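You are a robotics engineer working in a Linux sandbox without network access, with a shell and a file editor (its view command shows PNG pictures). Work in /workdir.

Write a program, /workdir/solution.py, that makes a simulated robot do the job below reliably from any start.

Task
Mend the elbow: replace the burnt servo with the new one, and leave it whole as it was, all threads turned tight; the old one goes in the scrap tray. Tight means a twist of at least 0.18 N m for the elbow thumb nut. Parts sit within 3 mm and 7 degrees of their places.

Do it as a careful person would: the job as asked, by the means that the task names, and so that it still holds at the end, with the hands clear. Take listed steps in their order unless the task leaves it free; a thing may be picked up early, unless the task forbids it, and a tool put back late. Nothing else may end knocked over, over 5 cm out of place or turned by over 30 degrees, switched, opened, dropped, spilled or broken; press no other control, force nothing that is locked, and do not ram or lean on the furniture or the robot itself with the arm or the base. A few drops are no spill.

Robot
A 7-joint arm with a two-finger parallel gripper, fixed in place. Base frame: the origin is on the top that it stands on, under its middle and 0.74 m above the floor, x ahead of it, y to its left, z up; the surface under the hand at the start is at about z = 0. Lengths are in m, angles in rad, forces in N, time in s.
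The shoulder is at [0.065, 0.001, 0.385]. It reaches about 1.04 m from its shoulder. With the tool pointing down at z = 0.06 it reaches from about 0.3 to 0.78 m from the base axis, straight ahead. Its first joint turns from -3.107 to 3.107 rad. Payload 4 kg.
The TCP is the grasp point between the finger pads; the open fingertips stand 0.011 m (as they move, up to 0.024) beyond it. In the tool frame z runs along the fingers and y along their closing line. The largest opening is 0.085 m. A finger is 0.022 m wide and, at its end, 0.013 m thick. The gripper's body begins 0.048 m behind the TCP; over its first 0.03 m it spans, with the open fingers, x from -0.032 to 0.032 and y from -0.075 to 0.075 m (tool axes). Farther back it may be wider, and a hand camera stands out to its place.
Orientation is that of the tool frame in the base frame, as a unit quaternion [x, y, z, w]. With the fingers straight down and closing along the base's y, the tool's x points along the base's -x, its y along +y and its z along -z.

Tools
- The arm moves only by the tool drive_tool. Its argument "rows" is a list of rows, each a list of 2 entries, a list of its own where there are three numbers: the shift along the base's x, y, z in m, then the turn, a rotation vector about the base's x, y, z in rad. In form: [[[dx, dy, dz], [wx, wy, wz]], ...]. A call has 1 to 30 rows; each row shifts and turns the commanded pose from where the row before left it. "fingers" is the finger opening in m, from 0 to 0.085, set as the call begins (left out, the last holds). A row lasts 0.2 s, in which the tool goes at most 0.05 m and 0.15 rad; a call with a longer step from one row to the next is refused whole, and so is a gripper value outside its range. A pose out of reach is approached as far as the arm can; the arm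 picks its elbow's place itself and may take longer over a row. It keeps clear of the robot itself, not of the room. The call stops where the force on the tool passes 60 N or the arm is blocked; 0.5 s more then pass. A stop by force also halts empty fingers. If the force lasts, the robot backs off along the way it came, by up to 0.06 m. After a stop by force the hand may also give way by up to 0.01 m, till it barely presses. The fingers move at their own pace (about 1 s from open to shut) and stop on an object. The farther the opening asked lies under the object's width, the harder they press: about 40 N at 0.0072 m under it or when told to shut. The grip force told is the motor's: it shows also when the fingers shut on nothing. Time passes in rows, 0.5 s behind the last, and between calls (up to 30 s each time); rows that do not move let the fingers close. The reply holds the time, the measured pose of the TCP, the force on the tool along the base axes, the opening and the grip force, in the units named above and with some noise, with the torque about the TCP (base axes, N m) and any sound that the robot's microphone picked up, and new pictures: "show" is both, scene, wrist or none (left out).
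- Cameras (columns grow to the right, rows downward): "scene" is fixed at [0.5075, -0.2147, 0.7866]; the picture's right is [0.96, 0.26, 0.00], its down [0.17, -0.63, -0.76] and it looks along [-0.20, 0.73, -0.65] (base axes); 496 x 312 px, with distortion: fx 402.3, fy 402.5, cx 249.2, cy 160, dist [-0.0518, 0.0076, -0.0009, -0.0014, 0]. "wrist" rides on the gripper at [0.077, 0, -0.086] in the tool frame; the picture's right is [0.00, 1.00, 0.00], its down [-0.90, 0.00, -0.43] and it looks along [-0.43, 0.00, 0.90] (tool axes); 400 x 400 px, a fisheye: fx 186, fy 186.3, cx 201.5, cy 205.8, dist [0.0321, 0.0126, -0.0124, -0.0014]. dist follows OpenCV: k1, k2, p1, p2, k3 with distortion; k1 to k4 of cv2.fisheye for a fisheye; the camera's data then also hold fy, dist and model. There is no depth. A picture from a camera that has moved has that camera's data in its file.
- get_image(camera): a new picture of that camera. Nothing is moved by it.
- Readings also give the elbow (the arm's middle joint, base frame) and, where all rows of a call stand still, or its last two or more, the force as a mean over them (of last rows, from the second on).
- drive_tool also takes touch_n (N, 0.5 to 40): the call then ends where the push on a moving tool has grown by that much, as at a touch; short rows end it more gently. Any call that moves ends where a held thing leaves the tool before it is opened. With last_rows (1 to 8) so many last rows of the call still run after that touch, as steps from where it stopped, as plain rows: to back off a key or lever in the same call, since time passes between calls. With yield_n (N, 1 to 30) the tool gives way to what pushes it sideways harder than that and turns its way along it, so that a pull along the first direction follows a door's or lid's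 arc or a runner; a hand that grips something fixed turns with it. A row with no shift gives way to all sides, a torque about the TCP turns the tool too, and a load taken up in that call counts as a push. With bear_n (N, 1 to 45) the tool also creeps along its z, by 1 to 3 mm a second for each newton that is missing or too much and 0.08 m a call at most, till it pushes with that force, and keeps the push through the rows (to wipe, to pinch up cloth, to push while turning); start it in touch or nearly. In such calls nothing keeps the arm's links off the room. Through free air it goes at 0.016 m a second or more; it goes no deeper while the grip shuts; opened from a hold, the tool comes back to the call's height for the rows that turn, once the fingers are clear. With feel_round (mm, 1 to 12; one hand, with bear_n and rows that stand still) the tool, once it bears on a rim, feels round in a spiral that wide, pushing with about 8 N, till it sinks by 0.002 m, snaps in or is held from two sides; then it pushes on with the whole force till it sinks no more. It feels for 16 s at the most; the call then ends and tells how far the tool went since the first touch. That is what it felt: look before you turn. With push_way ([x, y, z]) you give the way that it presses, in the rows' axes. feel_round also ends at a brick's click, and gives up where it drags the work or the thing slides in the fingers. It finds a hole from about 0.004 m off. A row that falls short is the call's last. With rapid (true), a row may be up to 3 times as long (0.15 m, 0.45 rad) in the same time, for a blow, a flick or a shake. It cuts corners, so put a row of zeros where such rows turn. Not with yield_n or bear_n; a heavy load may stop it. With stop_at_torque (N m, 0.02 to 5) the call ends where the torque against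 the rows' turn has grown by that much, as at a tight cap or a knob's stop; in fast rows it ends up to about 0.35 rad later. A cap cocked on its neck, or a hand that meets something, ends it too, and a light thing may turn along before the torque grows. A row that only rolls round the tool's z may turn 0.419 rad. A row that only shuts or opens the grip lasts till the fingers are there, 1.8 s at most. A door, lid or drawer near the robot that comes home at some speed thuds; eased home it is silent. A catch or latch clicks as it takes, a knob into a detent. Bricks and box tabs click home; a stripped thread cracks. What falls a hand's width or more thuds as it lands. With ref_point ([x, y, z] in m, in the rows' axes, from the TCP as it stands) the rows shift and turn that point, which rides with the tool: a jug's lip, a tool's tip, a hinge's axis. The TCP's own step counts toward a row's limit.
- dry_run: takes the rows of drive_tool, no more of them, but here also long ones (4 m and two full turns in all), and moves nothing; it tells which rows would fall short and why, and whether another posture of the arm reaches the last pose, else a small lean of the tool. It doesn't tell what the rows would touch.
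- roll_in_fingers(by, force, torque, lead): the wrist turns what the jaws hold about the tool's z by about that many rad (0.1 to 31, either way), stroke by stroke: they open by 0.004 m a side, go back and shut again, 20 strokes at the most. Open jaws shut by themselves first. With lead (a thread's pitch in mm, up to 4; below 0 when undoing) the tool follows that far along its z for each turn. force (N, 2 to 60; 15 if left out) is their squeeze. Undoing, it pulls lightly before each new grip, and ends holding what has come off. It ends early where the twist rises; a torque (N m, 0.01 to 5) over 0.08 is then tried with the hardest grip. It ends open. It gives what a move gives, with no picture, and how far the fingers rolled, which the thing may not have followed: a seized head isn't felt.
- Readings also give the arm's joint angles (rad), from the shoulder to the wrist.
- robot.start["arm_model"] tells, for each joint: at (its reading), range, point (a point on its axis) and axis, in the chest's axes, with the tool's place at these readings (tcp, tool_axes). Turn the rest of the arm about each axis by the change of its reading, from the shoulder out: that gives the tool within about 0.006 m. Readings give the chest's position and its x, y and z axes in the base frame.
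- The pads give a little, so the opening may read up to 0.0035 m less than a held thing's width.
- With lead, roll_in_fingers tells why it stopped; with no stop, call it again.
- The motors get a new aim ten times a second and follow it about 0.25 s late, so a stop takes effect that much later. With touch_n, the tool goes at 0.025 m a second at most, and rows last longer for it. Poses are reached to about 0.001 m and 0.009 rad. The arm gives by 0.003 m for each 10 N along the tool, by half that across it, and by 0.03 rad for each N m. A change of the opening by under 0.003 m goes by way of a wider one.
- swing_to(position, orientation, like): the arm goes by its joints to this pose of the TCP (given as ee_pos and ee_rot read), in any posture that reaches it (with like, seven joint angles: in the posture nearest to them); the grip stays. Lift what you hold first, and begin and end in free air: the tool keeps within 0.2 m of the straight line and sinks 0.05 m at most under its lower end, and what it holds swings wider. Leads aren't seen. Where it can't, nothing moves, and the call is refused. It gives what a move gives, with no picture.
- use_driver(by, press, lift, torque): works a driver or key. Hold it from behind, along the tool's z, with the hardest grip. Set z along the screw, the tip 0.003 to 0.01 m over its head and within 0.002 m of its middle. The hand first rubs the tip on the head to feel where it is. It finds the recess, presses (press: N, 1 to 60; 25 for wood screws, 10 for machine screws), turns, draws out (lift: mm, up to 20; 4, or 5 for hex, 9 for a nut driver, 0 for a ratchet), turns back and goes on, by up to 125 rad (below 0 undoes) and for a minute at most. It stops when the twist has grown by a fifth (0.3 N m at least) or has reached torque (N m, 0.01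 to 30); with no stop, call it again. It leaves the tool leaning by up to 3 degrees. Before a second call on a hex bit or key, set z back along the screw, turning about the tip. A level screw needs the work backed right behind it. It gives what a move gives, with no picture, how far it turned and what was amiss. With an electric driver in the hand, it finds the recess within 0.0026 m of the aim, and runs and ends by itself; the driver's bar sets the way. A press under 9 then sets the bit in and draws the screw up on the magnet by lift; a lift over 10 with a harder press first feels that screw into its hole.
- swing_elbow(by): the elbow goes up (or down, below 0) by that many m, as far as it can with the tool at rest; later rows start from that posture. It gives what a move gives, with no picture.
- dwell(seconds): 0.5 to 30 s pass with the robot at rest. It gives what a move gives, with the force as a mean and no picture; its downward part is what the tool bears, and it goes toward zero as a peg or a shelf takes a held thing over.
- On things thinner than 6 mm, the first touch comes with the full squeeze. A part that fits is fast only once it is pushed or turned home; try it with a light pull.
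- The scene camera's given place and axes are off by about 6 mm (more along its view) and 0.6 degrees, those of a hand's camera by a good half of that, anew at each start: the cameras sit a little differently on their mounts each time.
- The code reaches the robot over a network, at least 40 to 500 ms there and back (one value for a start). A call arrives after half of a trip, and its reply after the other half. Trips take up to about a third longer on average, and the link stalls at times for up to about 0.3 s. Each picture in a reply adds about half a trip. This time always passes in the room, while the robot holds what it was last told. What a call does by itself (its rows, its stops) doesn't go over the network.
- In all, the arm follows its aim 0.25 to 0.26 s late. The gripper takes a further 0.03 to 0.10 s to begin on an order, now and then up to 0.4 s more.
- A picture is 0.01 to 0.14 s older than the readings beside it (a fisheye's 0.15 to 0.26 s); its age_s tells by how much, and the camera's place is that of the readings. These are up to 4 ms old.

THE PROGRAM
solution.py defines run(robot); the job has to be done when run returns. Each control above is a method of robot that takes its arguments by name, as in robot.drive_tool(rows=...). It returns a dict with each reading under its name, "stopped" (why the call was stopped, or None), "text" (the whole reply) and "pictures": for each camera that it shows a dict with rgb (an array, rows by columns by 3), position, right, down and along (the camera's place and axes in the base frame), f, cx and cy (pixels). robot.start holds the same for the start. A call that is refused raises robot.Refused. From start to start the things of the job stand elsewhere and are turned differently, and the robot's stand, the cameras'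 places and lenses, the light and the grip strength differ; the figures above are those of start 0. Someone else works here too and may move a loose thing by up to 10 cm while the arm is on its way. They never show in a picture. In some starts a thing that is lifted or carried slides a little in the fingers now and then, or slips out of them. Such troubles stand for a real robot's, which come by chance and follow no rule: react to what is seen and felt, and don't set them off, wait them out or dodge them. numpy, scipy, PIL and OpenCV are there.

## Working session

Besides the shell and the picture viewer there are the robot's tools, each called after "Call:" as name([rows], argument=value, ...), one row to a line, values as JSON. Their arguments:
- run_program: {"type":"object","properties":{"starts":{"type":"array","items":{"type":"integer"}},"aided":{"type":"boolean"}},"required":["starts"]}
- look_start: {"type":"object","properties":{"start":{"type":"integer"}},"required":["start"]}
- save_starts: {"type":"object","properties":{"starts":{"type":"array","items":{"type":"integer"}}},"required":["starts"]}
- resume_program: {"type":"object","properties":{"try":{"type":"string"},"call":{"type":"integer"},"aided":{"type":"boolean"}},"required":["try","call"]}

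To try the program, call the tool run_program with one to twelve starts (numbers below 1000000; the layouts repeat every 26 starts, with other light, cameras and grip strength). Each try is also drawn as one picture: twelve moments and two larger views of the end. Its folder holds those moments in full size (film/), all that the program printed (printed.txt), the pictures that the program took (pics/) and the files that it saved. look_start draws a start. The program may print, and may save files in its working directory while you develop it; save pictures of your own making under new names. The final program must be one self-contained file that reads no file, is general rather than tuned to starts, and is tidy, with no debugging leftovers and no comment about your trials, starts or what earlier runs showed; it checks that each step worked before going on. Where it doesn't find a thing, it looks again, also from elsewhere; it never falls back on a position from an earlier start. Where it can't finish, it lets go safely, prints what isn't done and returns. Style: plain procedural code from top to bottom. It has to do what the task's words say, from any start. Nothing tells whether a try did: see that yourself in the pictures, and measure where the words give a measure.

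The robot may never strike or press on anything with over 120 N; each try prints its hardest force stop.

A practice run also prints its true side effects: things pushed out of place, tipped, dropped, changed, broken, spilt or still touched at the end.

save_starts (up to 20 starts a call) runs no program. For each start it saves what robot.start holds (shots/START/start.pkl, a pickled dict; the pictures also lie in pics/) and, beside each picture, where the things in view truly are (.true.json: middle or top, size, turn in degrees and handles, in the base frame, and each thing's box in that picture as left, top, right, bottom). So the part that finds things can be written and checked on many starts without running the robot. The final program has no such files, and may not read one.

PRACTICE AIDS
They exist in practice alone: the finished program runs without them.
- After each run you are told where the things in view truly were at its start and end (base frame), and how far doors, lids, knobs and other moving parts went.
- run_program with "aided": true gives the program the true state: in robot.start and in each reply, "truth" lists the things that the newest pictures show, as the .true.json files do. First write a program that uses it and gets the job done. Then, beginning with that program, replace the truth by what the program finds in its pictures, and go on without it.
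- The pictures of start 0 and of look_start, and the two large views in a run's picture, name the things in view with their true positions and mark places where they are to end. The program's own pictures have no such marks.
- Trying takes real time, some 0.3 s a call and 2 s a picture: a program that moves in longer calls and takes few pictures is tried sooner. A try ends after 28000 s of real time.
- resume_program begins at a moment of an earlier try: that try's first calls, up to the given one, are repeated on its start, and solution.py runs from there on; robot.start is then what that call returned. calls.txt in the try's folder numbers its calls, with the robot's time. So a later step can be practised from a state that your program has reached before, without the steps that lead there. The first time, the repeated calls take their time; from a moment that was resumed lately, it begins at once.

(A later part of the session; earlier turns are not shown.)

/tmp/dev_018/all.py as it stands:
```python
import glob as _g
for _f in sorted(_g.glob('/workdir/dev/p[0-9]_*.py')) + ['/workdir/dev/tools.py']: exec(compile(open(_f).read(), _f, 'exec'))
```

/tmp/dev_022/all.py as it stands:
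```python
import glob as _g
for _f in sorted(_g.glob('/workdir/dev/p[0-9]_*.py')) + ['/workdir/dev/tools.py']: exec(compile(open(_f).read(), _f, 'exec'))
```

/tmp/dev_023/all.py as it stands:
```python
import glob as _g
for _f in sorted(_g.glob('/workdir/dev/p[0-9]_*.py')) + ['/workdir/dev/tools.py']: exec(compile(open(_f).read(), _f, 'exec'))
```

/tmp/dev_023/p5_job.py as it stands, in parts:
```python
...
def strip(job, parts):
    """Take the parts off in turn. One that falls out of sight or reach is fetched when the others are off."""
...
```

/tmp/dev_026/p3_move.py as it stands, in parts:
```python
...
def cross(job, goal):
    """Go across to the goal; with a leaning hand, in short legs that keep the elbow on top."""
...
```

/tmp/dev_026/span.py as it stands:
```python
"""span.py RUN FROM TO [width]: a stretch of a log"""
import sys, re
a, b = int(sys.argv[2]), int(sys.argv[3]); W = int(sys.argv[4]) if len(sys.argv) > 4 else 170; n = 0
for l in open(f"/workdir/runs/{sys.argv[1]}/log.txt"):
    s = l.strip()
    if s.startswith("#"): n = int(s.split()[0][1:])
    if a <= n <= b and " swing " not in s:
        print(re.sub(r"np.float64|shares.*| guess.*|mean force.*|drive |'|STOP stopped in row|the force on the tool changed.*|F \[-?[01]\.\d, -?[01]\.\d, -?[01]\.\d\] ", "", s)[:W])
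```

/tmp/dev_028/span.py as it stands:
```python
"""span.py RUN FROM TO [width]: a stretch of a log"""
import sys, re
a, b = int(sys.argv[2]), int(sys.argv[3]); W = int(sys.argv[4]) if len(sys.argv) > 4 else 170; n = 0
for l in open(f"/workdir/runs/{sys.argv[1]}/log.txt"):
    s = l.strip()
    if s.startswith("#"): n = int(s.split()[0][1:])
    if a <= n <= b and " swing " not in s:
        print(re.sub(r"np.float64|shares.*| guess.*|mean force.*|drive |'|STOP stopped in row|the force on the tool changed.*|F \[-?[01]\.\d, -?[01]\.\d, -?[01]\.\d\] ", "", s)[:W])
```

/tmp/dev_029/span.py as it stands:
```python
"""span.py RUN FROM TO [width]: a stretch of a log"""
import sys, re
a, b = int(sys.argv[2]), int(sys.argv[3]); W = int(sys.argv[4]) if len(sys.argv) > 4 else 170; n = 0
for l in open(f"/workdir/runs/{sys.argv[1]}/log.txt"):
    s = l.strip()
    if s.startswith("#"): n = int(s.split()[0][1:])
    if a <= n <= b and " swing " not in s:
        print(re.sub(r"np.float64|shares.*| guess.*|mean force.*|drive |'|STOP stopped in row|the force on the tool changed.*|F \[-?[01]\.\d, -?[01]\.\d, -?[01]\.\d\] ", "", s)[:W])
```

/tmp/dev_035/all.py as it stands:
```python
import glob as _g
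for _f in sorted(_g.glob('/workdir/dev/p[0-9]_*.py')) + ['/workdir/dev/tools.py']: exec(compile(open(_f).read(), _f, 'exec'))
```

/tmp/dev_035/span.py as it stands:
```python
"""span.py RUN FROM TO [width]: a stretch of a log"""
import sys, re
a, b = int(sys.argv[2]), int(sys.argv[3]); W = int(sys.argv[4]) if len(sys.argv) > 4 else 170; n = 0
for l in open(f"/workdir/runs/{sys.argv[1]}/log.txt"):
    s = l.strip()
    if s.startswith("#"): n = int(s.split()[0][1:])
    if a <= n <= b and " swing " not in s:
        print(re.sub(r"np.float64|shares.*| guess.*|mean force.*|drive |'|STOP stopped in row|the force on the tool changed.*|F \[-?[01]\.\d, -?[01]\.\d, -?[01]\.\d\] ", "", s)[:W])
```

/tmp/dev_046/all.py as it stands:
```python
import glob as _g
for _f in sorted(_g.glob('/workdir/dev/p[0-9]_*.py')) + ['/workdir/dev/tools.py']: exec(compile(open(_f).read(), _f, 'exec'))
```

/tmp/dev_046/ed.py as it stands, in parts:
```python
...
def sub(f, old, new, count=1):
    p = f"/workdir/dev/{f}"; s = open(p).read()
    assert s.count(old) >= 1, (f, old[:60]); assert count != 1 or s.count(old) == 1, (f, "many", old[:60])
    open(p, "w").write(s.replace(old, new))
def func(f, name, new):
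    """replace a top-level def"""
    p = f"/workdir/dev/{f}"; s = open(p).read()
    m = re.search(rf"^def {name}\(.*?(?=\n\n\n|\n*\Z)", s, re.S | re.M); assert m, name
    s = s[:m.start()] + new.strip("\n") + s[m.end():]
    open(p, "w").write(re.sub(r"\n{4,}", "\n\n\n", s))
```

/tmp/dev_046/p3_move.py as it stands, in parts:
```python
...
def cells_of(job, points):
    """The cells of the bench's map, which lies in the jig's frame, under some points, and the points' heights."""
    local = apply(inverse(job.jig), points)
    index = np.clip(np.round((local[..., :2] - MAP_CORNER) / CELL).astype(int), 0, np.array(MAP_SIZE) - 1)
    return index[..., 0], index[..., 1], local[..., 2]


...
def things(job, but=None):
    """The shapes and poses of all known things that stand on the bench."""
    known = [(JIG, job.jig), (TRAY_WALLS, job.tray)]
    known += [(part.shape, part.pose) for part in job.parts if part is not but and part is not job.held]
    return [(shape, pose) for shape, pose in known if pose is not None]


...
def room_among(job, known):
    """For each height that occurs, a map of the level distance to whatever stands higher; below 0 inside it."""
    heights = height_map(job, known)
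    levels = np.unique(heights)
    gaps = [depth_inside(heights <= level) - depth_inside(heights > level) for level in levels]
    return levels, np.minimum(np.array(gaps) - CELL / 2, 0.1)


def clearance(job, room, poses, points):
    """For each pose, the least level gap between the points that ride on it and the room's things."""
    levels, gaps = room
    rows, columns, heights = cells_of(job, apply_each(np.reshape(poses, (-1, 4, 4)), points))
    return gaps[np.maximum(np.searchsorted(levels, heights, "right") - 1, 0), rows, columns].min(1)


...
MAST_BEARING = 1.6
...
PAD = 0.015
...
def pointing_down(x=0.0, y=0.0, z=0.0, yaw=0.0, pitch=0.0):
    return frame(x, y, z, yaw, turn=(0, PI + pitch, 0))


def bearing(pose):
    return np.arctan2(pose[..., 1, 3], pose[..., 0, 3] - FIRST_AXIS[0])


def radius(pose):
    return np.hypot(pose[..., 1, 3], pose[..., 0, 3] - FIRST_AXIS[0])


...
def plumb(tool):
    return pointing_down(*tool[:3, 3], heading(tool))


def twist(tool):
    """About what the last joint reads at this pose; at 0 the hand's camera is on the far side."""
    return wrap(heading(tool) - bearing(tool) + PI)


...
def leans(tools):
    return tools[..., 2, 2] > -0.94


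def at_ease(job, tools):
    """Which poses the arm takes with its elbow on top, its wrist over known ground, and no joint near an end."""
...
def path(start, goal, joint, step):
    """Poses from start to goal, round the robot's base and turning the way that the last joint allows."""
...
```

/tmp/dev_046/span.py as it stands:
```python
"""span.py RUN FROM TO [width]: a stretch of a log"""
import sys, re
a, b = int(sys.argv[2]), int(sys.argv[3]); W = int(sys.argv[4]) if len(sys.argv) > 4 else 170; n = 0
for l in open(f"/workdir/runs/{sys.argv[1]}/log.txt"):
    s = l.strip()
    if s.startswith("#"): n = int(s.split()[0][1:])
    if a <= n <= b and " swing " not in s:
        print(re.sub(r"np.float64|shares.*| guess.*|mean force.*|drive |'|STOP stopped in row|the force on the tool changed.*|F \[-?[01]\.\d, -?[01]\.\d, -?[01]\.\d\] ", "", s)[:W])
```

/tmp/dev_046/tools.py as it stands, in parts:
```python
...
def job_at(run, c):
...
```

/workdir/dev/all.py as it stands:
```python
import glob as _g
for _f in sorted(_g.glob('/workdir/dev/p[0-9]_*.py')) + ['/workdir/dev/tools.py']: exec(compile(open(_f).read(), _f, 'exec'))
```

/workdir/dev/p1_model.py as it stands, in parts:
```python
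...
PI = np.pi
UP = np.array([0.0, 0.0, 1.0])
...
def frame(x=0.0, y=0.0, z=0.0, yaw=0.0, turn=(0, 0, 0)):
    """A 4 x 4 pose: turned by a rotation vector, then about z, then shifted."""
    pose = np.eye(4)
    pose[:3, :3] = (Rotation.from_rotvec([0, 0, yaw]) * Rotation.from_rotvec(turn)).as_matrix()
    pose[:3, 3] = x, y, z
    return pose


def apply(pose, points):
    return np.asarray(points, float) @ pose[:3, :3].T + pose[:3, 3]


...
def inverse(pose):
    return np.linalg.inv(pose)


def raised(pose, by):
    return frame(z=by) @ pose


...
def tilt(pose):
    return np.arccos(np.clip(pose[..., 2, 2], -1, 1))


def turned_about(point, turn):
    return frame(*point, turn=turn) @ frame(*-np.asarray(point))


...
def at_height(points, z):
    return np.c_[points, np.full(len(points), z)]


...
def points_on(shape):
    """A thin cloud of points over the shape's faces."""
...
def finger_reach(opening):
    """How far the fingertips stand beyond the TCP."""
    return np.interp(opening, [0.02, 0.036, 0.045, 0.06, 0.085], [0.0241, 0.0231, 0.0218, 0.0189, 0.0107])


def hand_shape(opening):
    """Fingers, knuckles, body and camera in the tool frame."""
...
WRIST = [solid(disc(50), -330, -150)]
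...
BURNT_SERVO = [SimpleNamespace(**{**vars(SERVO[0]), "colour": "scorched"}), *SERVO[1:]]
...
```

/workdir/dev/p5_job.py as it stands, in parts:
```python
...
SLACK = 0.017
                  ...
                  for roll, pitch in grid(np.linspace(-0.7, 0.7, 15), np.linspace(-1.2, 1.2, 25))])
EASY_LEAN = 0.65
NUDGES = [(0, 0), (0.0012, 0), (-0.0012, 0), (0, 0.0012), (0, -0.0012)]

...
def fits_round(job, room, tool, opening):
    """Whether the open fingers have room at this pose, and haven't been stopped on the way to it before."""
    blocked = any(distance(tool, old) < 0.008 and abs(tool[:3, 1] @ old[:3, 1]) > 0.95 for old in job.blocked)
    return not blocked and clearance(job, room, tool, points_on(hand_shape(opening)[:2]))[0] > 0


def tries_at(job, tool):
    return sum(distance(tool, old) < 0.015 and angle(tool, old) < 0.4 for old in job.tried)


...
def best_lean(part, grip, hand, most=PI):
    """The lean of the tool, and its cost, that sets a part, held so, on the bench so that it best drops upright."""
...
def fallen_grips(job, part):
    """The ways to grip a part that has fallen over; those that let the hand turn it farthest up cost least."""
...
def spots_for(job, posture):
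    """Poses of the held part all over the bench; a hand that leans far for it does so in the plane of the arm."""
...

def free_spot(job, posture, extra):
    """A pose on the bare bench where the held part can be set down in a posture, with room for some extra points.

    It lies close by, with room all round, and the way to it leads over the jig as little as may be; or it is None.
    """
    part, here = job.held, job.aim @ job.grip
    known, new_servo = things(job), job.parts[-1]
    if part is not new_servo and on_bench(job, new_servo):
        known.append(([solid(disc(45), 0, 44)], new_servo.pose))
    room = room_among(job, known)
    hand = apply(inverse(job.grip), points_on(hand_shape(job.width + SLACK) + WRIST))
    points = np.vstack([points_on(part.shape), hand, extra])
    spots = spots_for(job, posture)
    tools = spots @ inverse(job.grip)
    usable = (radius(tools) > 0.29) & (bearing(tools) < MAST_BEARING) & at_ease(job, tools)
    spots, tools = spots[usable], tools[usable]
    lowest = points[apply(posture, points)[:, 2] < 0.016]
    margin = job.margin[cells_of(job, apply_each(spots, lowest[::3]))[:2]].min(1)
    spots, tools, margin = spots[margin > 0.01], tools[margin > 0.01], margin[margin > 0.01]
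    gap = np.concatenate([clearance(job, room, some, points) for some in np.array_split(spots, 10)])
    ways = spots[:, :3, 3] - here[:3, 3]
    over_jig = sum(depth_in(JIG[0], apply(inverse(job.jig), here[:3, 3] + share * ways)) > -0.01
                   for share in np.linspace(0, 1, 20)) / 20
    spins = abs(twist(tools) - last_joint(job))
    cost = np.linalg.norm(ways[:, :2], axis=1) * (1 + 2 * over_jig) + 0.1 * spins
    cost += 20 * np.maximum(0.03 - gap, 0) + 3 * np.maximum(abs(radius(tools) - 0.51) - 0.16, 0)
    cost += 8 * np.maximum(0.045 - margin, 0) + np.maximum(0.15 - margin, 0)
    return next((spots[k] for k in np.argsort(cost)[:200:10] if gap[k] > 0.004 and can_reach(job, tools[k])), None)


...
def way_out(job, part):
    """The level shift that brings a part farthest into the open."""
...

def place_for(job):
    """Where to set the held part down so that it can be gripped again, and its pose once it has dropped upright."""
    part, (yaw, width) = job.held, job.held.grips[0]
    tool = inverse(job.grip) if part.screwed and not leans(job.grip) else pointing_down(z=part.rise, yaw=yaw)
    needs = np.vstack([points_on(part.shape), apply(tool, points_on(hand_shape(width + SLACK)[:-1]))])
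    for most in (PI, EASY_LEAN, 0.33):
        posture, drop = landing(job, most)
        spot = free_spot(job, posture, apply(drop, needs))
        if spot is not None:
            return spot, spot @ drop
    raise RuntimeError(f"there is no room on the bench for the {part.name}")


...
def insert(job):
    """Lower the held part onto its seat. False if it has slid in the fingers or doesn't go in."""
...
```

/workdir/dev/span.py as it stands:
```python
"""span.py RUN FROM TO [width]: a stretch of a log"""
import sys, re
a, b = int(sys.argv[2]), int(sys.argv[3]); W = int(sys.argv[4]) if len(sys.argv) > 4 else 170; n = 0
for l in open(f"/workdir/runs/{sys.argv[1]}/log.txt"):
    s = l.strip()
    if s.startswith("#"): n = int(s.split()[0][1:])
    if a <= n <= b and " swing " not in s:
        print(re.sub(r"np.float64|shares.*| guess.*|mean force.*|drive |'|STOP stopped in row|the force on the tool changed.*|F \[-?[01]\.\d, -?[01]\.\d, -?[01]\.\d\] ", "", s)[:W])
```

```bash
cd /workdir && python3 dev/span.py 047_start232 486 520 190 | head -50; python3 dev/span.py 047_start232 216 490 150 | grep -E "free_spot|pose_from"
```

```text
#486 t1539 17  (196.3 -163.5 125.7 y165.6 t0.3) w61.9 q1 -1.78 q7 0.06 el 0.54
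#487 t1540 1 {show: wrist} (196.4 -163.6 126.2 y165.7 t0.3) w61.9 q1 -1.78 q7 0.07 el 0.54
#488 t1544 17  (129.9 -182.6 125.6 y45.1 t0.1) w61.9 q1 -1.64 q7 -1.73 el 0.58
#489 t1545 1 {show: wrist} (130.5 -182.3 125.7 y45.2 t0.2) w61.9 q1 -1.64 q7 -1.73 el 0.58
< pose_from new servo (155.3 -154.5 -1.0 y76.3 t0.0) tilt 0 TRUE (155.5 -153.4 0.0 y76.3 t0.0) tilt 0 [[1.92, 0.62]]
< find new servo None (155.3 -154.5 -1.0 y76.3 t0.0) TRUE (155.5 -153.4 0.0 y76.3 t0.0) tilt 0 
< grasp False grip [-17.3   1.4  22.4] [57.3 -0.3] (141.8 -169.1 103.3 y-32.8 t89.1)  
> grasp new servo
#491 t1569 1 {fingers: 0.062} (130.5 -182.3 125.7 y45.2 t0.2) w61.9 q1 -1.64 q7 -1.73 el 0.58  
#492 t1573 17  (154.9 -153.7 124.3 y166.1 t0.2) w61.9 q1 -1.79 q7 0.06 el 0.59
#493 t1575 2 {touch_n: 4} (154.6 -154.0 102.3 y166.0 t0.4) w61.9 q1 -1.79 q7 0.06 el 0.57
#494 t1576 1 {show: wrist} (154.4 -154.1 102.2 y166.0 t0.4) w61.9 q1 -1.79 q7 0.06 el 0.57
< confirm new servo True (155.3 -154.5 -1.0 y76.4 t0.0) TRUE (155.5 -153.4 0.0 y76.3 t0.0) tilt 0 
#495 t1580 16 {touch_n: 4} (155.2 -153.9 40.8 y166.0 t0.4) w61.9 q1 -1.79 q7 0.07 el 0.54
#496 t1580 1 {show: wrist} (155.2 -153.9 41.2 y166.0 t0.4) w61.9 q1 -1.79 q7 0.07 el 0.54
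< confirm new servo True (154.6 -154.4 -1.0 y76.0 t0.0) TRUE (155.5 -153.4 0.0 y76.3 t0.0) tilt 0 
< confirm new servo True (154.7 -154.4 -1.0 y75.7 t0.0) TRUE (155.5 -153.4 0.0 y76.3 t0.0) tilt 0 
#497 t1583 1 {fingers: 0} (155.2 -153.8 41.3 y166.3 t0.4) w44.7 q1 -1.80 q7 0.07 el 0.54  
#498 t1584 1 {show: wrist} (155.2 -153.8 41.3 y166.3 t0.4) w44.7 q1 -1.80 q7 0.07 el 0.54
< grasp True grip [-0.3  1.  42.4] [ 0.  -0.5] (154.6 -154.4 -1.0 y76.0 t0.2)  
> insert new servo
#499 t1586 7 {touch_n: 15} (155.9 -154.4 59.7 y166.3 t0.4) w44.7 q1 -1.79 q7 0.07 el 0.55
#500 t1587 3  (154.4 -154.0 161.6 y166.5 t0.4) F [0.8, -0.4, -2.1] w44.7 q1 -1.79 q7 0.07 el 0.60
#501 t1590 11  (-8.9 -1.5 160.8 y90.5 t0.7) w44.7 q1 -1.31 q7 -1.17 el 0.71
#502 t1591 1  (-8.8 -3.0 129.7 y90.0 t0.7) w44.7 q1 -1.34 q7 -1.16 el 0.69
#503 t1593 2 {touch_n: 4} (-7.0 -0.6 104.2 y90.0 t1.1) F [0.6, -2.2, 3.8] w9.5 q1 -1.36 q7 -1.13 el 0.68  2: 
< insert False (-7.2 -0.3 61.8 y-0.2 t0.7)
> put_down new servo
> note_loss new servo
#504 t1594 2  (-12.4 0.3 157.0 y90.0 t0.7) w0.3 q1 -1.31 q7 -1.18 el 0.70
#505 t1596 1 {fingers: 0.07} (-12.4 0.2 156.7 y90.0 t0.7) w70.1 q1 -1.31 q7 -1.18 el 0.70  
> find new servo
#506 t1598 2  (-10.9 -0.3 220.0 y90.0 t0.7) w70.1 q1 -1.26 q7 -1.23 el 0.73
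#507 t1601 13  (-8.9 1.9 221.0 y179.6 t0.4) w70.1 q1 -1.53 q7 0.04 el 0.74
#508 t1602 1 {show: wrist} (-8.9 2.0 221.3 y179.6 t0.4) w70.1 q1 -1.52 q7 0.04 el 0.74
< confirm new servo False (-7.2 -0.3 61.8 y-0.2 t0.7) TRUE (-11.2 7.9 46.1 y90.3 t0.0) tilt 50 
< glimpse new servo (-5.0 2.0 58.4 y157.1 t90.0)
> look_round new servo
#509 t1606 17  (-25.9 37.2 220.4 y-59.9 t0.7) w70.1 q1 -1.85 q7 1.68 el 0.73
#510 t1609 3 {touch_n: 4} (-27.0 36.1 167.9 y-59.9 t0.7) w70.1 q1 -1.81 q7 1.64 el 0.71
#511 t1610 1 {show: wrist} (-26.6 36.1 168.4 y-59.9 t0.7) w70.1 q1 -1.81 q7 1.64 el 0.71
#512 t1614 17  (36.3 2.6 168.7 y179.8 t0.5) w70.1 q1 -1.50 q7 0.09 el 0.70
#513 t1615 1 {show: wrist} (36.9 1.8 168.5 y179.9 t0.5) w70.1 q1 -1.50 q7 0.09 el 0.70
#514 t1619 17  (-25.3 -33.0 168.7 y59.4 t0.5) w70.1 q1 -1.22 q7 -1.46 el 0.70
#516 t1621 1 {show: wrist} (-25.2 -33.2 169.0 y59.3 t0.5) w70.1 q1 -1.40 q7 -1.67 el 0.71
< pose_from new servo (-11.1 -10.3 32.1 y-0.6 t49.9) tilt 50 TRUE (-11.2 7.9 46.1 y90.3 t0.0) tilt 50 [[1.57, 49.85]]
< find new servo None (-11.1 -10.3 32.1 y-0.6 t49.9) TRUE (-11.2 7.9 46.1 y90.3 t0.0) tilt 50 
< RuntimeError the new servo doesnt go onto its seat
> stand_back
#517 t1638 2  (-23.7 -34.2 246.4 y59.3 t0.5) w70.1 q1 -1.34 q7 -1.73 el 0.74
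< free_spot new servo None
< free_spot new servo (58.4 122.5 18.5 y-108.4 t83.4)
< pose_from new servo (60.9 124.5 11.7 y-84.2 t89.9) tilt 90 TRUE (64.1 147.2 12.0 y90.3 t0.0) tilt 90 [[1.98, 90.08]]
< free_spot new servo None
< free_spot new servo (-200.1 116.2 11.4 y-144.4 t73.1)
< pose_from new servo (-195.6 113.9 12.0 y-106.8 t89.2) tilt 89 TRUE (-208.8 131.9 12.1 y90.3 t0.0) tilt 90 [[1.94, 89.25]]
< free_spot new servo None
< free_spot new servo (88.0 125.6 9.7 y170.5 t55.4)
< pose_from new servo (90.1 119.1 12.5 y57.8 t89.8) tilt 90 TRUE (92.2 141.4 11.9 y90.3 t0.0) tilt 90 [[1.99, 90.17]]
< free_spot new servo None
< free_spot new servo (72.8 124.6 10.3 y171.1 t61.6)
< pose_from new servo (72.4 116.9 12.0 y-72.6 t89.5) tilt 91 TRUE (75.2 139.3 12.0 y90.3 t0.0) tilt 90 [[1.96, 90.5]]
< free_spot new servo None
< free_spot new servo (84.5 117.7 10.4 y-140.6 t61.2)
< pose_from new servo (85.3 112.9 12.3 y133.5 t89.9) tilt 90 TRUE (71.2 131.3 12.0 y90.3 t0.0) tilt 90 [[1.93, 89.87]]
< free_spot new servo None
< free_spot new servo (72.9 124.6 10.4 y170.8 t61.2)
< pose_from new servo (71.7 117.2 11.9 y-145.6 t89.9) tilt 90 TRUE (74.2 139.3 12.0 y90.3 t0.0) tilt 90 [[1.95, 89.86]]
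< free_spot new servo (181.4 -150.4 9.6 y76.4 t55.5)
< pose_from new servo (179.5 -148.0 13.0 y-132.7 t88.7) tilt 91 TRUE (200.5 -152.1 12.0 y90.3 t0.0) tilt 90 [[1.93, 91.26]]
< free_spot new servo (161.3 -157.9 4.6 y75.7 t26.0)
< pose_from new servo (155.3 -154.5 -1.0 y76.3 t0.0) tilt 0 TRUE (155.5 -153.4 0.0 y76.3 t0.0) tilt 0 [[1.92, 0.62]]
```

```bash
cd /workdir && cat dev/tools.py | cut -c1-200; cat dev/ed.py; cat dev/extra_drop.py | cut -c1-200; nproc; ls runs/047_start232 | head -5; ls runs/*/survey.pkl | wc -l
```

```text
import pickle, glob, json, os, sys, time
np.set_printoptions(suppress=True, linewidth=200)
def load(f): return pickle.load(open(f, "rb"))
def sheet(ims, cols, out="pics/t.png"):
    ims = list(ims)
    while len(ims) % cols: ims.append(ims[0] * 0)
    cv2.imwrite(out, np.vstack([np.hstack(ims[i:i + cols]) for i in range(0, len(ims), cols)])[..., ::-1].astype(np.uint8))
def overlay(view, things, centre, half=45, size=400, others=(), mount=None, draw=True):
    k = size / (2 * half)
    c = project(view, np.array(centre, float), mount)
    M = np.array([[k, 0, -(c[0] - half) * k], [0, k, -(c[1] - half) * k]])
    im = cv2.warpAffine(view.lens["rgb"], M, (size, size), flags=cv2.INTER_CUBIC)
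    for shape, pose in things if draw else []:
        P = apply(pose, edges_of(shape)[0])
        P = P[~hidden(P, camera_pose(view, mount)[:3, 3], [*things, *others])]
        for u in project(view, P, mount):
            u = (u - c + half) * k
            cv2.circle(im, (int(u[0] * 16), int(u[1] * 16)), 14, (0, 255, 0), -1, cv2.LINE_AA, 4)
    return im
def ortho(view, T, z, xr, yr, res, grid=0.005):
    X, Y = np.meshgrid(np.arange(xr[0], xr[1], res), np.arange(yr[1], yr[0], -res))
    uv = project(view, apply(T, np.stack([X, Y, X * 0 + z], -1))).astype(np.float32)
    im = cv2.remap(view.lens["rgb"], uv[..., 0], uv[..., 1], cv2.INTER_CUBIC)
    if grid:
        for x in np.arange(np.ceil(xr[0] / grid) * grid, xr[1], grid):
            for y in np.arange(np.ceil(yr[0] / grid) * grid, yr[1], grid):
                big = abs(x / grid / 4 - round(x / grid / 4)) < 1e-6 and abs(y / grid / 4 - round(y / grid / 4)) < 1e-6
                cv2.circle(im, (int(round((x - xr[0]) / res)), int(round((yr[1] - y) / res))), 2 if big else 1, (0, 0, 255) if big else (0, 200, 0), -1)
    return im

def tpose(t, name=None):
    """truth -> pose of my part frame"""
    n = t["name"]; yaw = np.radians(t["yaw"])
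    if "top" in t: return frame(*t["top"][:2], 0, yaw)
    T = frame(*t["centre"], yaw)
    off = {"horn": (0, 0, -.01), "servo": (0, 0, -.022), "forearm": (-.015, 0, -.012), "bridge": (0, 0, -.005), "nut": (0, 0, -.0075), "leaflet": (0,0,0), "flange": (0,0,0)}
    for k, o in off.items():
        if k in n: return T @ frame(*o)
    return T
SH = {"horn": HORN, "servo": SERVO, "forearm": FOREARM, "bridge": BRIDGE, "nut": NUT, "scrap": TRAY}
def shape_of(n):
    for k, v in SH.items():
        if k in n: return v
def classes(v):
    C={'wood':(90,70,30),'white':(255,255,255),'grey':(120,160,120),'dark':(120,0,160),'orange':(255,150,0),'red':(255,0,0)}
    im=np.zeros(v.rgb.shape)
    for k,c in C.items():
        a=v.colours[k][...,None]*(0.5 if k=='grey' else 1); im=im*(1-a)+a*np.array(c)
    return (im*v.clear[...,None]).astype(np.uint8)
ELB = JIG + shifted(SERVO,-.011,0,.022)+shifted(HORN,0,0,.059)+shifted(FOREARM,.05,0,.071)+shifted(BRIDGE,0,0,.084)+shifted(NUT,0,.05,.094)+shifted(NUT,0,-.05,.094)
def err(T, G, sym=2*PI):
    d=(inverse(G)@T); return np.round(np.r_[d[:3,3]*1000, np.degrees((yaw_of(d)+sym/2)%sym-sym/2)],1)
def tru(r,name):
    return [t for t in r if name in t['name']]
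def job_at(run, c):
    job = SimpleNamespace(**load(f"runs/{run}/survey.pkl")); r = load(f"runs/{run}/c{c:03d}.pkl"); st = r["_state"]
    job.mount, job.jig, job.tray, job.grip, job.width, job.held = st["mount"], st["jig"], st["tray"], st["grip"], st["width"], None
    job.parts, job.blocked, job.tried = new_parts(), [], []
    for p in job.parts:
        p.pose = st["poses"][p.name]
        if p.name == st["held"]: job.held = p
    job.reply, job.aim = r, tool_pose(r)
    return job, r, view_of(r, "wrist", job.mount, holding=job.held is not None)
import re
def sub(f, old, new, count=1):
    p = f"/workdir/dev/{f}"; s = open(p).read()
    assert s.count(old) >= 1, (f, old[:60]); assert count != 1 or s.count(old) == 1, (f, "many", old[:60])
    open(p, "w").write(s.replace(old, new))
def func(f, name, new):
    """replace a top-level def"""
    p = f"/workdir/dev/{f}"; s = open(p).read()
    m = re.search(rf"^def {name}\(.*?(?=\n\n\n|\n*\Z)", s, re.S | re.M); assert m, name
    s = s[:m.start()] + new.strip("\n") + s[m.end():]
    open(p, "w").write(re.sub(r"\n{4,}", "\n\n\n", s))
# practice only: now and then open the fingers in the middle of a carry, to exercise the recovery
_move, _D = move, SimpleNamespace(rng=None, count={})
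def move(job, goal, step=0.045, **options):
    if job.held and not options and holds(job) and job.aim[2, 3] > 0.085:
        _D.rng = _D.rng or np.random.default_rng(int(abs(job.jig[0, 3]) * 1e8))
        name = job.held.name
        chance = (0.12 if job.held.screwed else 0.5 if "servo" in name else 0.25) * 0.3 ** _D.count.get(name, 0)
        if _D.rng.random() < chance and sum(_D.count.values()) < 5:
            _D.count[name] = _D.count.get(name, 0) + 1
            rows = rows_along(path(job.aim, within_reach(goal, job.grip[:3, 3]), last_joint(job), step))
            k = _D.rng.integers(0, min(len(rows), 29) + 1)
            _log("DROP", name)
            if k: job.robot.drive_tool(rows=rows[:k])
            job.robot.drive_tool(rows=(rows[k:k + 2] + [STILL])[:2], fingers=min(job.width + 0.02, 0.085))
            take_reply(job, job.robot.drive_tool(rows=[STILL], fingers=0))
            return False
    return _move(job, goal, step, **options)
2
c003.pkl
c005.pkl
c007.pkl
c009.pkl
c011.pkl
121
```

```bash
cd /workdir && for r in 046_start219; do python3 dev/span.py $r 0 900 170 | grep -E "free_spot new|pose_from new|grasp False|left the tool|dry"; done | head -50
```

```text
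< grasp False grip [ 0. -0. 42.] [-0.  0.] (-131.3 103.3 120.1 y-106.7 t0.1)  
< free_spot new servo (210.0 80.0 0.0 y-116.5 t0.0)
#196 t795 2  (208.0 84.5 143.1 y154.0 t0.4) w0.0 q1 1.06 q7 -0.73 el 0.58  2: the held thing left the tool; the commanded pose is
< pose_from new servo (140.9 114.7 12.9 y127.3 t88.4) tilt 92 TRUE (127.0 96.1 12.1 y-44.7 t0.0) tilt 90 [[1.94, 91.62]]
< free_spot new servo None
< free_spot new servo (245.9 116.8 7.0 y53.1 t39.8)
< pose_from new servo (252.2 113.9 13.1 y-130.1 t89.0) tilt 91 TRUE (268.4 99.6 12.1 y-44.7 t0.0) tilt 90 [[2.13, 91.0]]
< grasp False grip [15.2 -0.3 25.5] [-55.1   0.3] (255.4 51.8 106.8 y167.6 t74.2)  
< free_spot new servo None
< free_spot new servo (227.9 99.6 10.3 y52.8 t60.5)
< pose_from new servo (224.1 105.4 13.0 y-122.9 t89.4) tilt 91 TRUE (240.9 91.6 12.1 y-44.7 t0.0) tilt 90 [[2.09, 90.69]]
< grasp False grip [-17.1   1.3  13.4] [57.1  0.4] (238.4 78.0 119.2 y157.9 t85.1)  
< free_spot new servo (115.8 -150.4 4.8 y84.7 t26.4)
< pose_from new servo (109.3 -148.9 -1.0 y86.4 t0.0) tilt 0 TRUE (109.1 -149.4 0.2 y86.3 t0.0) tilt 0 [[1.98, 1.18]]
< grasp False grip [-17.1   0.8  15.5] [57.3 -0.2] (101.3 -129.4 110.6 y-171.4 t89.5)  
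```

```bash
mkdir -p /tmp/su && cd /workdir && cat > /tmp/su/bed.py <<'EOF'
import sys, re
sys.path.insert(0, '/workdir')
exec(open('/workdir/dev/all.py').read())
if len(sys.argv) > 3: exec(open(sys.argv[3]).read())
def can_reach(job, tool): return True
runs = sorted(os.path.basename(r) for r in glob.glob('runs/04[67]_*'))
def state(run):
    n = 0
    for l in open(f'runs/{run}/log.txt'):
        s = l.strip()
        if s.startswith('#') and 'show' in s: n = int(s.split()[0][1:])
        if s.startswith('> put_on new servo'): return job_at(run, n)[0]
def rel(job, T):
    T = inverse(job.jig) @ T
    return "(%d %d r%.2f)" % (T[0,3]*1000, T[1,3]*1000, radius(job.jig @ T))
def lie_flat(part, pose):
    """rest on the face that is nearest to down, never upright"""
    R = pose[:3, :3]; k = np.argmax(abs(R[2, :2])); a = R[:, k] * np.sign(R[2, k])
    ax = np.cross(a, UP); s = np.linalg.norm(ax)
    body = apply(pose, points_on(part.shape[:1])); foot = body[np.argmin(body[:, 2])]
    pose = turned_about(foot, ax / max(s, 1e-9) * np.arcsin(min(s, 1))) @ pose
    return raised(pose, -apply(pose, points_on(part.shape[:1]))[:, 2].min())
part_i = -1
rng = np.random.default_rng(int(sys.argv[1])); counts = []
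for run in runs[int(sys.argv[1])::2]:
    job = state(run); part = job.parts[part_i]
    room = room_among(job, things(job, but=part))
    for trial in range(int(sys.argv[2])):
        while True:
            p = job.jig @ frame(rng.uniform(-.3, .3), rng.uniform(-.17, .17), 0, rng.uniform(0, 2*PI), turn=(PI/2, 0, 0))
            p = raised(p, -apply(p, points_on(part.shape[:1]))[:, 2].min())
            if clearance(job, room, raised(p, .001), points_on(part.shape))[0] > 0.002 and job.margin[cells_of(job, p[:3, 3])[:2]] > 0.03 and .3 < radius(p) < .72: break
        part.pose, job.tried, job.blocked, hist = p, [], [], []
        t0 = time.process_time()
        for k in range(8):
            job.held = None
            options = sorted(fallen_grips(job, part), key=lambda o: o[0] + 0.5 * tries_at(job, part.pose @ inverse(o[1])))
            if not options:
                hist.append('drag'); part.pose = way_out(job, part) @ part.pose; continue
            _, job.grip, job.width, _ = options[0]
            job.aim = part.pose @ inverse(job.grip); job.tried.append(job.aim); job.held = part
            job.reply["joint angles"][6] = twist(job.aim)
            try: spot, rest = place_for(job)
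            except RuntimeError: hist.append('noroom'); k = 9; break
            hist.append("%s p%d l%d t%d" % (rel(job, spot), np.degrees(PI - tilt(job.aim)), np.degrees(PI - tilt(spot @ inverse(job.grip))), np.degrees(tilt(spot))))
            if tilt(spot) < np.radians(29): break
            part.pose = lie_flat(part, spot)
        else: k = 9
        counts.append(k + 1)
        print(run[4:], rel(job, p), k + 1, "%.0fs" % (time.process_time() - t0), ' | '.join(hist)[:230], flush=True)
print('mean', np.mean(counts), np.bincount(counts))
EOF
(OMP_NUM_THREADS=1 timeout 550 python3 /tmp/su/bed.py 0 3 > /tmp/su/a0.txt 2>&1 &  OMP_NUM_THREADS=1 timeout 550 python3 /tmp/su/bed.py 1 3 > /tmp/su/a1.txt 2>&1; wait); cat /tmp/su/a0.txt | cut -c1-240; tail -1 /tmp/su/a1.txt
```

```text
start1001 (214 -158 r0.65) 1 3s (210 -103 r0.64) p34 l34 t21
start1001 (-194 123 r0.32) 1 1s (49 190 r0.56) p17 l51 t21
start1001 (-8 132 r0.48) 4 6s (-152 124 r0.35) p5 l34 t49 | (-113 110 r0.38) p5 l45 t38 | (-89 106 r0.39) p11 l45 t32 | (-91 105 r0.39) p17 l45 t26
start207 (-180 150 r0.35) 10 18s (-214 120 r0.31) p17 l36 t55 | (-210 117 r0.31) p0 l34 t55 | (-210 117 r0.31) p0 l34 t55 | (87 105 r0.55) p0 l34 t55 | (361 -99 r0.79) p17 l34 t72 | (360 -100 r0.79) p22 l34 t78 | (360 -100 r0.79) p22 l34 t7
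start207 (-35 154 r0.47) 2 4s (-213 108 r0.30) p11 l34 t66 | (324 174 r0.80) p28 l34 t26
start207 (218 163 r0.70) 7 12s (-217 134 r0.31) p0 l23 t67 | (311 185 r0.79) p0 l34 t55 | drag | (310 173 r0.79) p22 l34 t78 | (228 -74 r0.65) p22 l41 t49 | (181 -65 r0.61) p17 l35 t55 | (239 -71 r0.67) p28 l34 t27
start217 (181 144 r0.61) 4 7s (195 97 r0.63) p17 l36 t55 | (16 -150 r0.57) p5 l41 t49 | (3 -149 r0.56) p0 l34 t55 | (-34 -158 r0.53) p5 l57 t26
start217 (185 20 r0.64) 10 17s (172 97 r0.61) p0 l34 t55 | (187 106 r0.62) p11 l29 t61 | (186 96 r0.62) p11 l29 t61 | (182 95 r0.62) p5 l34 t55 | (166 115 r0.60) p0 l34 t55 | (151 113 r0.59) p11 l34 t67 | (151 113 r0.59) p11 l34 t67 | (151 
start217 (-52 108 r0.39) 10 20s (-104 113 r0.34) p11 l34 t67 | (-104 115 r0.33) p0 l34 t55 | (-104 112 r0.34) p22 l34 t78 | (-104 115 r0.33) p0 l34 t55 | (-104 112 r0.34) p22 l34 t78 | (-89 112 r0.35) p34 l34 t89 | (-104 115 r0.33) p0 l34 t
start219 (275 -44 r0.71) 1 1s (35 -123 r0.46) p22 l45 t21
start219 (56 118 r0.53) 1 1s (234 96 r0.69) p28 l40 t21
start219 (-56 139 r0.44) 1 1s (226 108 r0.69) p28 l40 t21
start221 (266 -126 r0.69) 1 3s (240 -103 r0.67) p34 l34 t21
start221 (216 -85 r0.64) 1 1s (245 -109 r0.67) p11 l51 t26
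start221 (42 -167 r0.48) 4 7s (-138 -113 r0.29) p0 l51 t38 | (-130 -107 r0.30) p0 l45 t44 | (135 -121 r0.56) p0 l33 t61 | (96 -130 r0.53) p34 l34 t21
start223 (-255 -146 r0.41) 1 1s (227 102 r0.60) p5 l57 t27
start223 (-11 106 r0.38) 10 11s (15 138 r0.39) p5 l45 t38 | (-61 125 r0.32) p17 l35 t55 | (15 138 r0.39) p5 l45 t38 | (10 139 r0.39) p22 l45 t67 | (-61 125 r0.32) p17 l35 t55 | (-75 127 r0.31) p22 l34 t55 | (15 138 r0.39) p0 l51 t38 | (10 1
start223 (-46 128 r0.33) 1 1s (224 90 r0.60) p5 l57 t26
start225 (-232 -31 r0.34) 1 1s (-45 -151 r0.56) p17 l51 t21
start225 (-255 -8 r0.31) 2 4s (-253 -54 r0.35) p0 l34 t55 | (-257 -153 r0.44) p34 l34 t21
start225 (-285 -114 r0.39) 1 1s (-47 -165 r0.56) p5 l57 t26
start227 (-255 -86 r0.31) 10 8s (-82 151 r0.30) p5 l45 t38 | (-81 151 r0.30) p0 l45 t44 | (-73 126 r0.31) p0 l23 t67 | (-81 151 r0.30) p0 l45 t44 | (-33 176 r0.35) p34 l40 t49 | (-82 151 r0.30) p5 l45 t38 | (-78 150 r0.31) p22 l45 t67 | (10
start227 (-63 167 r0.32) 1 1s (165 163 r0.55) p0 l63 t26
start227 (-218 -63 r0.31) 10 10s (-81 151 r0.30) p0 l45 t44 | (-81 151 r0.30) p0 l45 t44 | (-73 126 r0.31) p0 l23 t67 | (-81 151 r0.30) p0 l45 t44 | (-33 176 r0.35) p34 l40 t49 | (-82 151 r0.30) p5 l45 t38 | (-78 150 r0.31) p22 l45 t67 | (-
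start229 (240 -53 r0.67) 3 6s (214 -69 r0.64) p17 l35 t55 | (212 -56 r0.64) p5 l34 t49 | (251 -64 r0.68) p34 l34 t21
start229 (-160 84 r0.32) 10 14s (16 155 r0.51) p0 l34 t55 | (31 154 r0.52) p5 l34 t61 | (31 153 r0.52) p11 l34 t67 | (32 142 r0.52) p34 l34 t89 | (151 165 r0.64) p0 l34 t55 | (151 164 r0.64) p5 l34 t61 | (137 162 r0.62) p28 l34 t84 | (151 1
start229 (-183 151 r0.35) 1 1s (151 163 r0.63) p34 l34 t21
start231 (202 87 r0.58) 8 10s (154 128 r0.53) p11 l34 t44 | (153 131 r0.53) p22 l34 t32 | (-83 148 r0.30) p0 l45 t44 | (-51 166 r0.33) p0 l45 t44 | (-87 176 r0.30) p5 l34 t49 | (-51 166 r0.33) p0 l45 t44 | (114 165 r0.50) p28 l40 t49 | (31 
start231 (148 -140 r0.58) 1 2s (147 -125 r0.57) p34 l34 t21
start231 (-243 -168 r0.30) 1 2s (207 -106 r0.62) p34 l34 t21
start234 (233 44 r0.68) 1 1s (185 -144 r0.62) p0 l63 t26
start234 (18 116 r0.50) 4 6s (85 117 r0.56) p11 l34 t67 | (25 -122 r0.45) p11 l45 t55 | (146 -130 r0.58) p17 l35 t55 | (26 -122 r0.45) p28 l40 t21
start234 (126 117 r0.59) 3 6s (103 113 r0.57) p5 l34 t61 | (206 34 r0.65) p17 l35 t55 | (227 65 r0.68) p22 l45 t21
start236 (226 134 r0.59) 10 16s (212 90 r0.59) p22 l34 t32 | (124 106 r0.50) p0 l34 t55 | (125 103 r0.50) p17 l34 t72 | (125 103 r0.50) p17 l34 t72 | (125 103 r0.50) p17 l34 t72 | (200 93 r0.58) p22 l34 t78 | (199 96 r0.58) p0 l34 t55 | (12
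start236 (3 107 r0.39) 1 1s (-139 -167 r0.47) p28 l40 t21
start236 (-43 116 r0.34) 1 1s (-27 -157 r0.52) p11 l51 t26
mean 3.861111111111111 [ 0 18  2  2  4  0  0  1  1  0  8]
mean 3.111111111111111 [ 0 12 11  4  3  0  0  2  0  0  4]
```

```bash
cp -r /workdir/dev /tmp/dev_047 && cd /workdir && cat > /tmp/su/edit1.py <<'EOF'
exec(open('/workdir/dev/ed.py').read())
func('p5_job.py', 'fallen_grips', '''
def side_grips(part, pose):
    """The ways to grip a part that lies in the open; those that let the hand turn it farthest up cost least."""
    body, floor, options = part.shape[0], apply(pose, points_on(part.shape))[:, 2].min(), []
    skin = np.vstack([at_height(piece.outline, z) for piece in part.shape if piece.z1 > piece.z0
                      for z in np.linspace(piece.z0, piece.z1, 9)])
    uphill = np.arctan2(pose[2, 1], pose[2, 0]) if part.round else 0
    ways = [pose[:3, :3] @ way for way in (UP, -UP, *(frame(yaw=uphill + yaw)[:3, 1] for yaw, _ in part.grips))]
    for way, spot in product([way for way in ways if abs(way[2]) < 0.72], part.spots):
        upright = pointing_down(*apply(pose, [*spot, (body.z0 + body.z1) / 2]), np.arctan2(-way[0], way[1]))
        x, y, _ = apply(inverse(upright) @ pose, skin).T
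        left, right = np.percentile(y[abs(x) < 0.015], [0, 100])
        upright, width = upright @ frame(y=(left + right) / 2), right - left
        fingers, hand = points_on(hand_shape(width)[:2]), points_on(hand_shape(width + SLACK) + WRIST)
        for pitch, lift in product(np.linspace(-0.6, 0.6, 13), (0, 0.006, 0.012)):
            tool = upright @ frame(turn=(0, pitch, 0)) @ frame(z=-PAD)
            tool = raised(tool, lift + max(floor + 0.003 - apply(tool, np.vstack([fingers, hand]))[:, 2].min(), 0))
            grip = inverse(tool) @ pose
            x, y, z = apply(grip, skin).T
            between = y[(abs(x) < 0.009) & (z < finger_reach(width) - 0.002)]
            if len(between) > 5 and np.ptp(between) > width - 0.005:
                cost = 0 if part.shape is BURNT_SERVO else best_lean(part, grip, hand)[1]
                cost += 0.45 * pitch ** 2 + 0.3 * abs(way[2]) + 2 * np.hypot(*spot) + 10 * lift
                options.append((cost + 40 * (width - np.ptp(between)), grip, np.ptp(between), width + SLACK))
    return options


def fallen_grips(job, part):
    """The ways to grip a part that has fallen over, as far as there is room for them where it lies."""
    room, options = room_among(job, things(job, but=part)), []
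    for cost, grip, width, opening in side_grips(part, part.pose):
        tool = part.pose @ inverse(grip)
        gap = clearance(job, room, tool, points_on(hand_shape(opening) + WRIST))[0]
        if gap > -0.012 and at_ease(job, tool[None])[0] and fits_round(job, room, tool, opening):
            options.append((cost + 0.05 * abs(twist(tool)) + 20 * max(0.01 - gap, 0) + (gap < 0), grip, width, opening))
    return options
''')
sub('p5_job.py', '''def free_spot(job, posture, extra):
    """A pose on the bare bench where the held part can be set down in a posture, with room for some extra points.

    It lies close by, with room all round, and the way to it leads over the jig as little as may be; or it is None.
    """''', '''def free_spot(job, posture, drop, regrip, opening):
    """A pose on the bare bench where the held part can be set down in a posture, drop, and be gripped again.

    It lies close by, with room all round, and the way to it leads over the jig as little as may be; or it is None.
    """''')
sub('p5_job.py', '''    points = np.vstack([points_on(part.shape), hand, extra])
    spots = spots_for(job, posture)
    tools = spots @ inverse(job.grip)
    usable = (radius(tools) > 0.29) & (bearing(tools) < MAST_BEARING) & at_ease(job, tools)
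''', '''    later = np.vstack([points_on(part.shape), apply(inverse(regrip), points_on(hand_shape(opening)))])
    points = np.vstack([points_on(part.shape), hand, apply(drop, later)])
    spots = spots_for(job, posture)
    tools, next_tools = spots @ inverse(job.grip), spots @ drop @ inverse(regrip)
    usable = (radius(tools) > 0.29) & (bearing(tools) < MAST_BEARING) & at_ease(job, tools)
    usable &= at_ease(job, next_tools) | ~leans(next_tools)
''')
func('p5_job.py', 'landing', '''
def resting_side(part, posture):
    """The direction, in the part's frame, that points up once it has been let go in a posture."""
    up, tipping = posture[2, :3], 0.8 * np.arctan(part.size[:2].min() / part.size[2])
    if abs(up[2]) > np.cos(tipping):
        return np.sign(up[2]) * UP
    side = np.r_[up[:2] * (part.round | (abs(up[:2]) == abs(up[:2]).max())), 0]
    return side / np.linalg.norm(side)


def landing(job, most):
    """The posture in which the held part can be set down, the hand leaning so far at most, and how it then drops."""
    if not leans(job.grip):
        return np.eye(4), np.eye(4)
    body, hand = points_on(job.held.shape), points_on(hand_shape(job.width + SLACK) + WRIST)
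    posture = best_lean(job.held, job.grip, hand, most)[0] @ job.grip
    posture[:3, 3] -= apply(posture, job.held.middle)
    posture[2, 3] -= apply(posture, np.vstack([body, apply(inverse(job.grip), hand)]))[:, 2].min()
    foot, up = min(apply(posture, body), key=lambda point: point[2]), posture[:3, :3] @ resting_side(job.held, posture)
    drop = turned_about(foot, np.cross(up, UP) / np.sinc(np.arccos(min(up[2], 1)) / PI))
    return posture, inverse(posture) @ drop @ posture


def regrips(job, rest):
    """The grips, with their openings, for which the held part is to have room once it rests in some posture."""
    part, (yaw, width) = job.held, job.held.grips[0]
    if part.screwed and not leans(job.grip):
        return [(job.grip, width + SLACK)]
    if tilt(rest) < 0.1:
        return [(inverse(pointing_down(z=part.rise, yaw=yaw)), width + SLACK)]
    options = [(grip, opening) for _, grip, _, opening in sorted(side_grips(part, rest), key=lambda option: option[0])]
    other_way_round = [option for option in options if option[0][1, :3] @ options[0][0][1, :3] < -0.9]
    return [*options[:1], *other_way_round[:1], (job.grip, job.width + SLACK)]
''')
func('p5_job.py', 'place_for', '''
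def place_for(job):
    """Where to set the held part down, and its pose at rest. The hand leans far only if that turns it further up."""
    for most in (PI, EASY_LEAN, SLIGHT_LEAN):
        posture, drop = landing(job, most)
        if most == SLIGHT_LEAN or tilt(posture @ drop) < max(tilt(job.held.pose) - 0.3, 0.1):
            for regrip, opening in regrips(job, posture @ drop):
                spot = free_spot(job, posture, drop, regrip, opening)
                if spot is not None:
                    return spot, spot @ drop
    raise RuntimeError(f"there is no room on the bench for the {job.held.name}")
''')
sub('p5_job.py', 'EASY_LEAN = 0.65\n', 'EASY_LEAN, SLIGHT_LEAN = 0.65, 0.33\n')
EOF
python3 /tmp/su/edit1.py && grep -n "later = " dev/p5_job.py
```

```text
128:    later = np.vstack([points_on(part.shape), apply(inverse(regrip), points_on(hand_shape(opening)))])
```

```bash
cd /workdir && cat > /tmp/su/edit2.py <<'EOF'
exec(open('/workdir/dev/ed.py').read())
sub('p5_job.py', '''    later = np.vstack([points_on(part.shape), apply(inverse(regrip), points_on(hand_shape(opening)))])
''', '''    next_hand = points_on(hand_shape(opening) + WRIST if leans(regrip) else hand_shape(opening)[:-1])
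    later = np.vstack([points_on(part.shape), apply(inverse(regrip), next_hand)])
''')
sub('p5_job.py', '''    return [*options[:1], *other_way_round[:1], (job.grip, job.width + SLACK)]
''', '''    from_above = inverse(plumb(rest @ inverse(job.grip))) @ rest
    return [*options[:1], *other_way_round[:1], (from_above, job.width + SLACK)]
''')
EOF
python3 /tmp/su/edit2.py; (OMP_NUM_THREADS=1 timeout 550 python3 /tmp/su/bed.py 0 3 > /tmp/su/b0.txt 2>&1 &  OMP_NUM_THREADS=1 timeout 550 python3 /tmp/su/bed.py 1 3 > /tmp/su/b1.txt 2>&1; wait); cat /tmp/su/b0.txt | cut -c1-200; tail -1 /tmp/su/b1.txt
```

```text
start1001 (214 -158 r0.65) 1 4s (210 -103 r0.64) p34 l34 t21
start1001 (-194 123 r0.32) 1 1s (49 190 r0.56) p17 l51 t21
start1001 (-8 132 r0.48) 2 4s (-125 125 r0.37) p5 l17 t67 | (87 105 r0.55) p34 l34 t21
start207 (-180 150 r0.35) 3 7s (-208 108 r0.30) p17 l17 t72 | (-205 153 r0.34) p0 l17 t72 | (340 185 r0.82) p34 l34 t21
start207 (-35 154 r0.47) 2 4s (224 -87 r0.65) p11 l17 t84 | (209 -76 r0.64) p34 l34 t21
start207 (218 163 r0.70) 10 38s (-205 136 r0.32) p0 l17 t72 | (-210 118 r0.31) p5 l17 t67 | (-210 118 r0.31) p0 l17 t72 | (-210 118 r0.31) p22 l17 t72 | (-209 117 r0.31) p0 l17 t72 | (-209 117 r0.31) 
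start217 (181 144 r0.61) 2 3s (4 -173 r0.57) p17 l17 t72 | (-41 -166 r0.54) p28 l40 t21
start217 (185 20 r0.64) 2 6s (163 65 r0.61) p0 l17 t72 | (-42 -151 r0.52) p11 l51 t26
start217 (-52 108 r0.39) 2 5s (-237 -62 r0.33) p11 l17 t84 | (10 -144 r0.56) p34 l34 t21
start219 (275 -44 r0.71) 1 2s (35 -123 r0.46) p22 l45 t21
start219 (56 118 r0.53) 1 1s (234 96 r0.69) p28 l40 t21
start219 (-56 139 r0.44) 1 1s (226 108 r0.69) p28 l40 t21
start221 (266 -126 r0.69) 1 3s (240 -103 r0.67) p34 l34 t21
start221 (216 -85 r0.64) 1 1s (245 -109 r0.67) p11 l51 t26
start221 (42 -167 r0.48) 2 5s (205 -106 r0.63) p0 l17 t72 | (209 -103 r0.64) p34 l34 t21
start223 (-255 -146 r0.41) 1 1s (227 102 r0.60) p5 l57 t27
start223 (-11 106 r0.38) 2 4s (227 76 r0.61) p5 l17 t67 | (210 56 r0.60) p34 l34 t21
start223 (-46 128 r0.33) 1 1s (224 90 r0.60) p5 l57 t26
start225 (-232 -31 r0.34) 1 1s (-45 -151 r0.56) p17 l51 t21
start225 (-255 -8 r0.31) 2 5s (-300 -85 r0.36) p0 l17 t72 | (-257 -153 r0.44) p34 l34 t21
start225 (-285 -114 r0.39) 1 2s (-47 -165 r0.56) p5 l57 t26
start227 (-255 -86 r0.31) 2 4s (-239 -117 r0.35) p5 l17 t67 | (84 -122 r0.57) p34 l34 t21
start227 (-63 167 r0.32) 1 1s (165 163 r0.55) p0 l63 t26
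start227 (-218 -63 r0.31) 2 4s (-239 -119 r0.35) p0 l17 t72 | (84 -123 r0.57) p34 l34 t21
start229 (240 -53 r0.67) 3 9s (223 -58 r0.65) p17 l17 t72 | (226 -43 r0.66) p5 l17 t67 | (251 -64 r0.68) p34 l34 t21
start229 (-160 84 r0.32) 2 5s (211 -96 r0.64) p0 l17 t72 | (206 -65 r0.63) p34 l34 t21
start229 (-183 151 r0.35) 1 2s (151 163 r0.63) p34 l34 t21
start231 (202 87 r0.58) 2 3s (219 -134 r0.64) p11 l17 t61 | (222 -115 r0.64) p34 l34 t21
start231 (148 -140 r0.58) 1 2s (147 -125 r0.57) p34 l34 t21
start231 (-243 -168 r0.30) 1 1s (207 -106 r0.62) p34 l34 t21
start234 (233 44 r0.68) 1 1s (185 -144 r0.62) p0 l63 t26
start234 (18 116 r0.50) 2 4s (163 -157 r0.59) p11 l17 t84 | (164 -126 r0.59) p34 l34 t21
start234 (126 117 r0.59) 2 4s (172 -165 r0.60) p5 l17 t78 | (177 -135 r0.61) p34 l34 t21
start236 (226 134 r0.59) 3 12s (295 142 r0.66) p22 l17 t49 | (307 143 r0.67) p11 l17 t61 | (387 117 r0.76) p28 l34 t26
start236 (3 107 r0.39) 1 1s (-139 -167 r0.47) p28 l40 t21
start236 (-43 116 r0.34) 1 1s (-27 -157 r0.52) p11 l51 t26
mean 1.8055555555555556 [ 0 18 14  3  0  0  0  0  0  0  1]
mean 1.75 [ 0 12 22  1  1]
```

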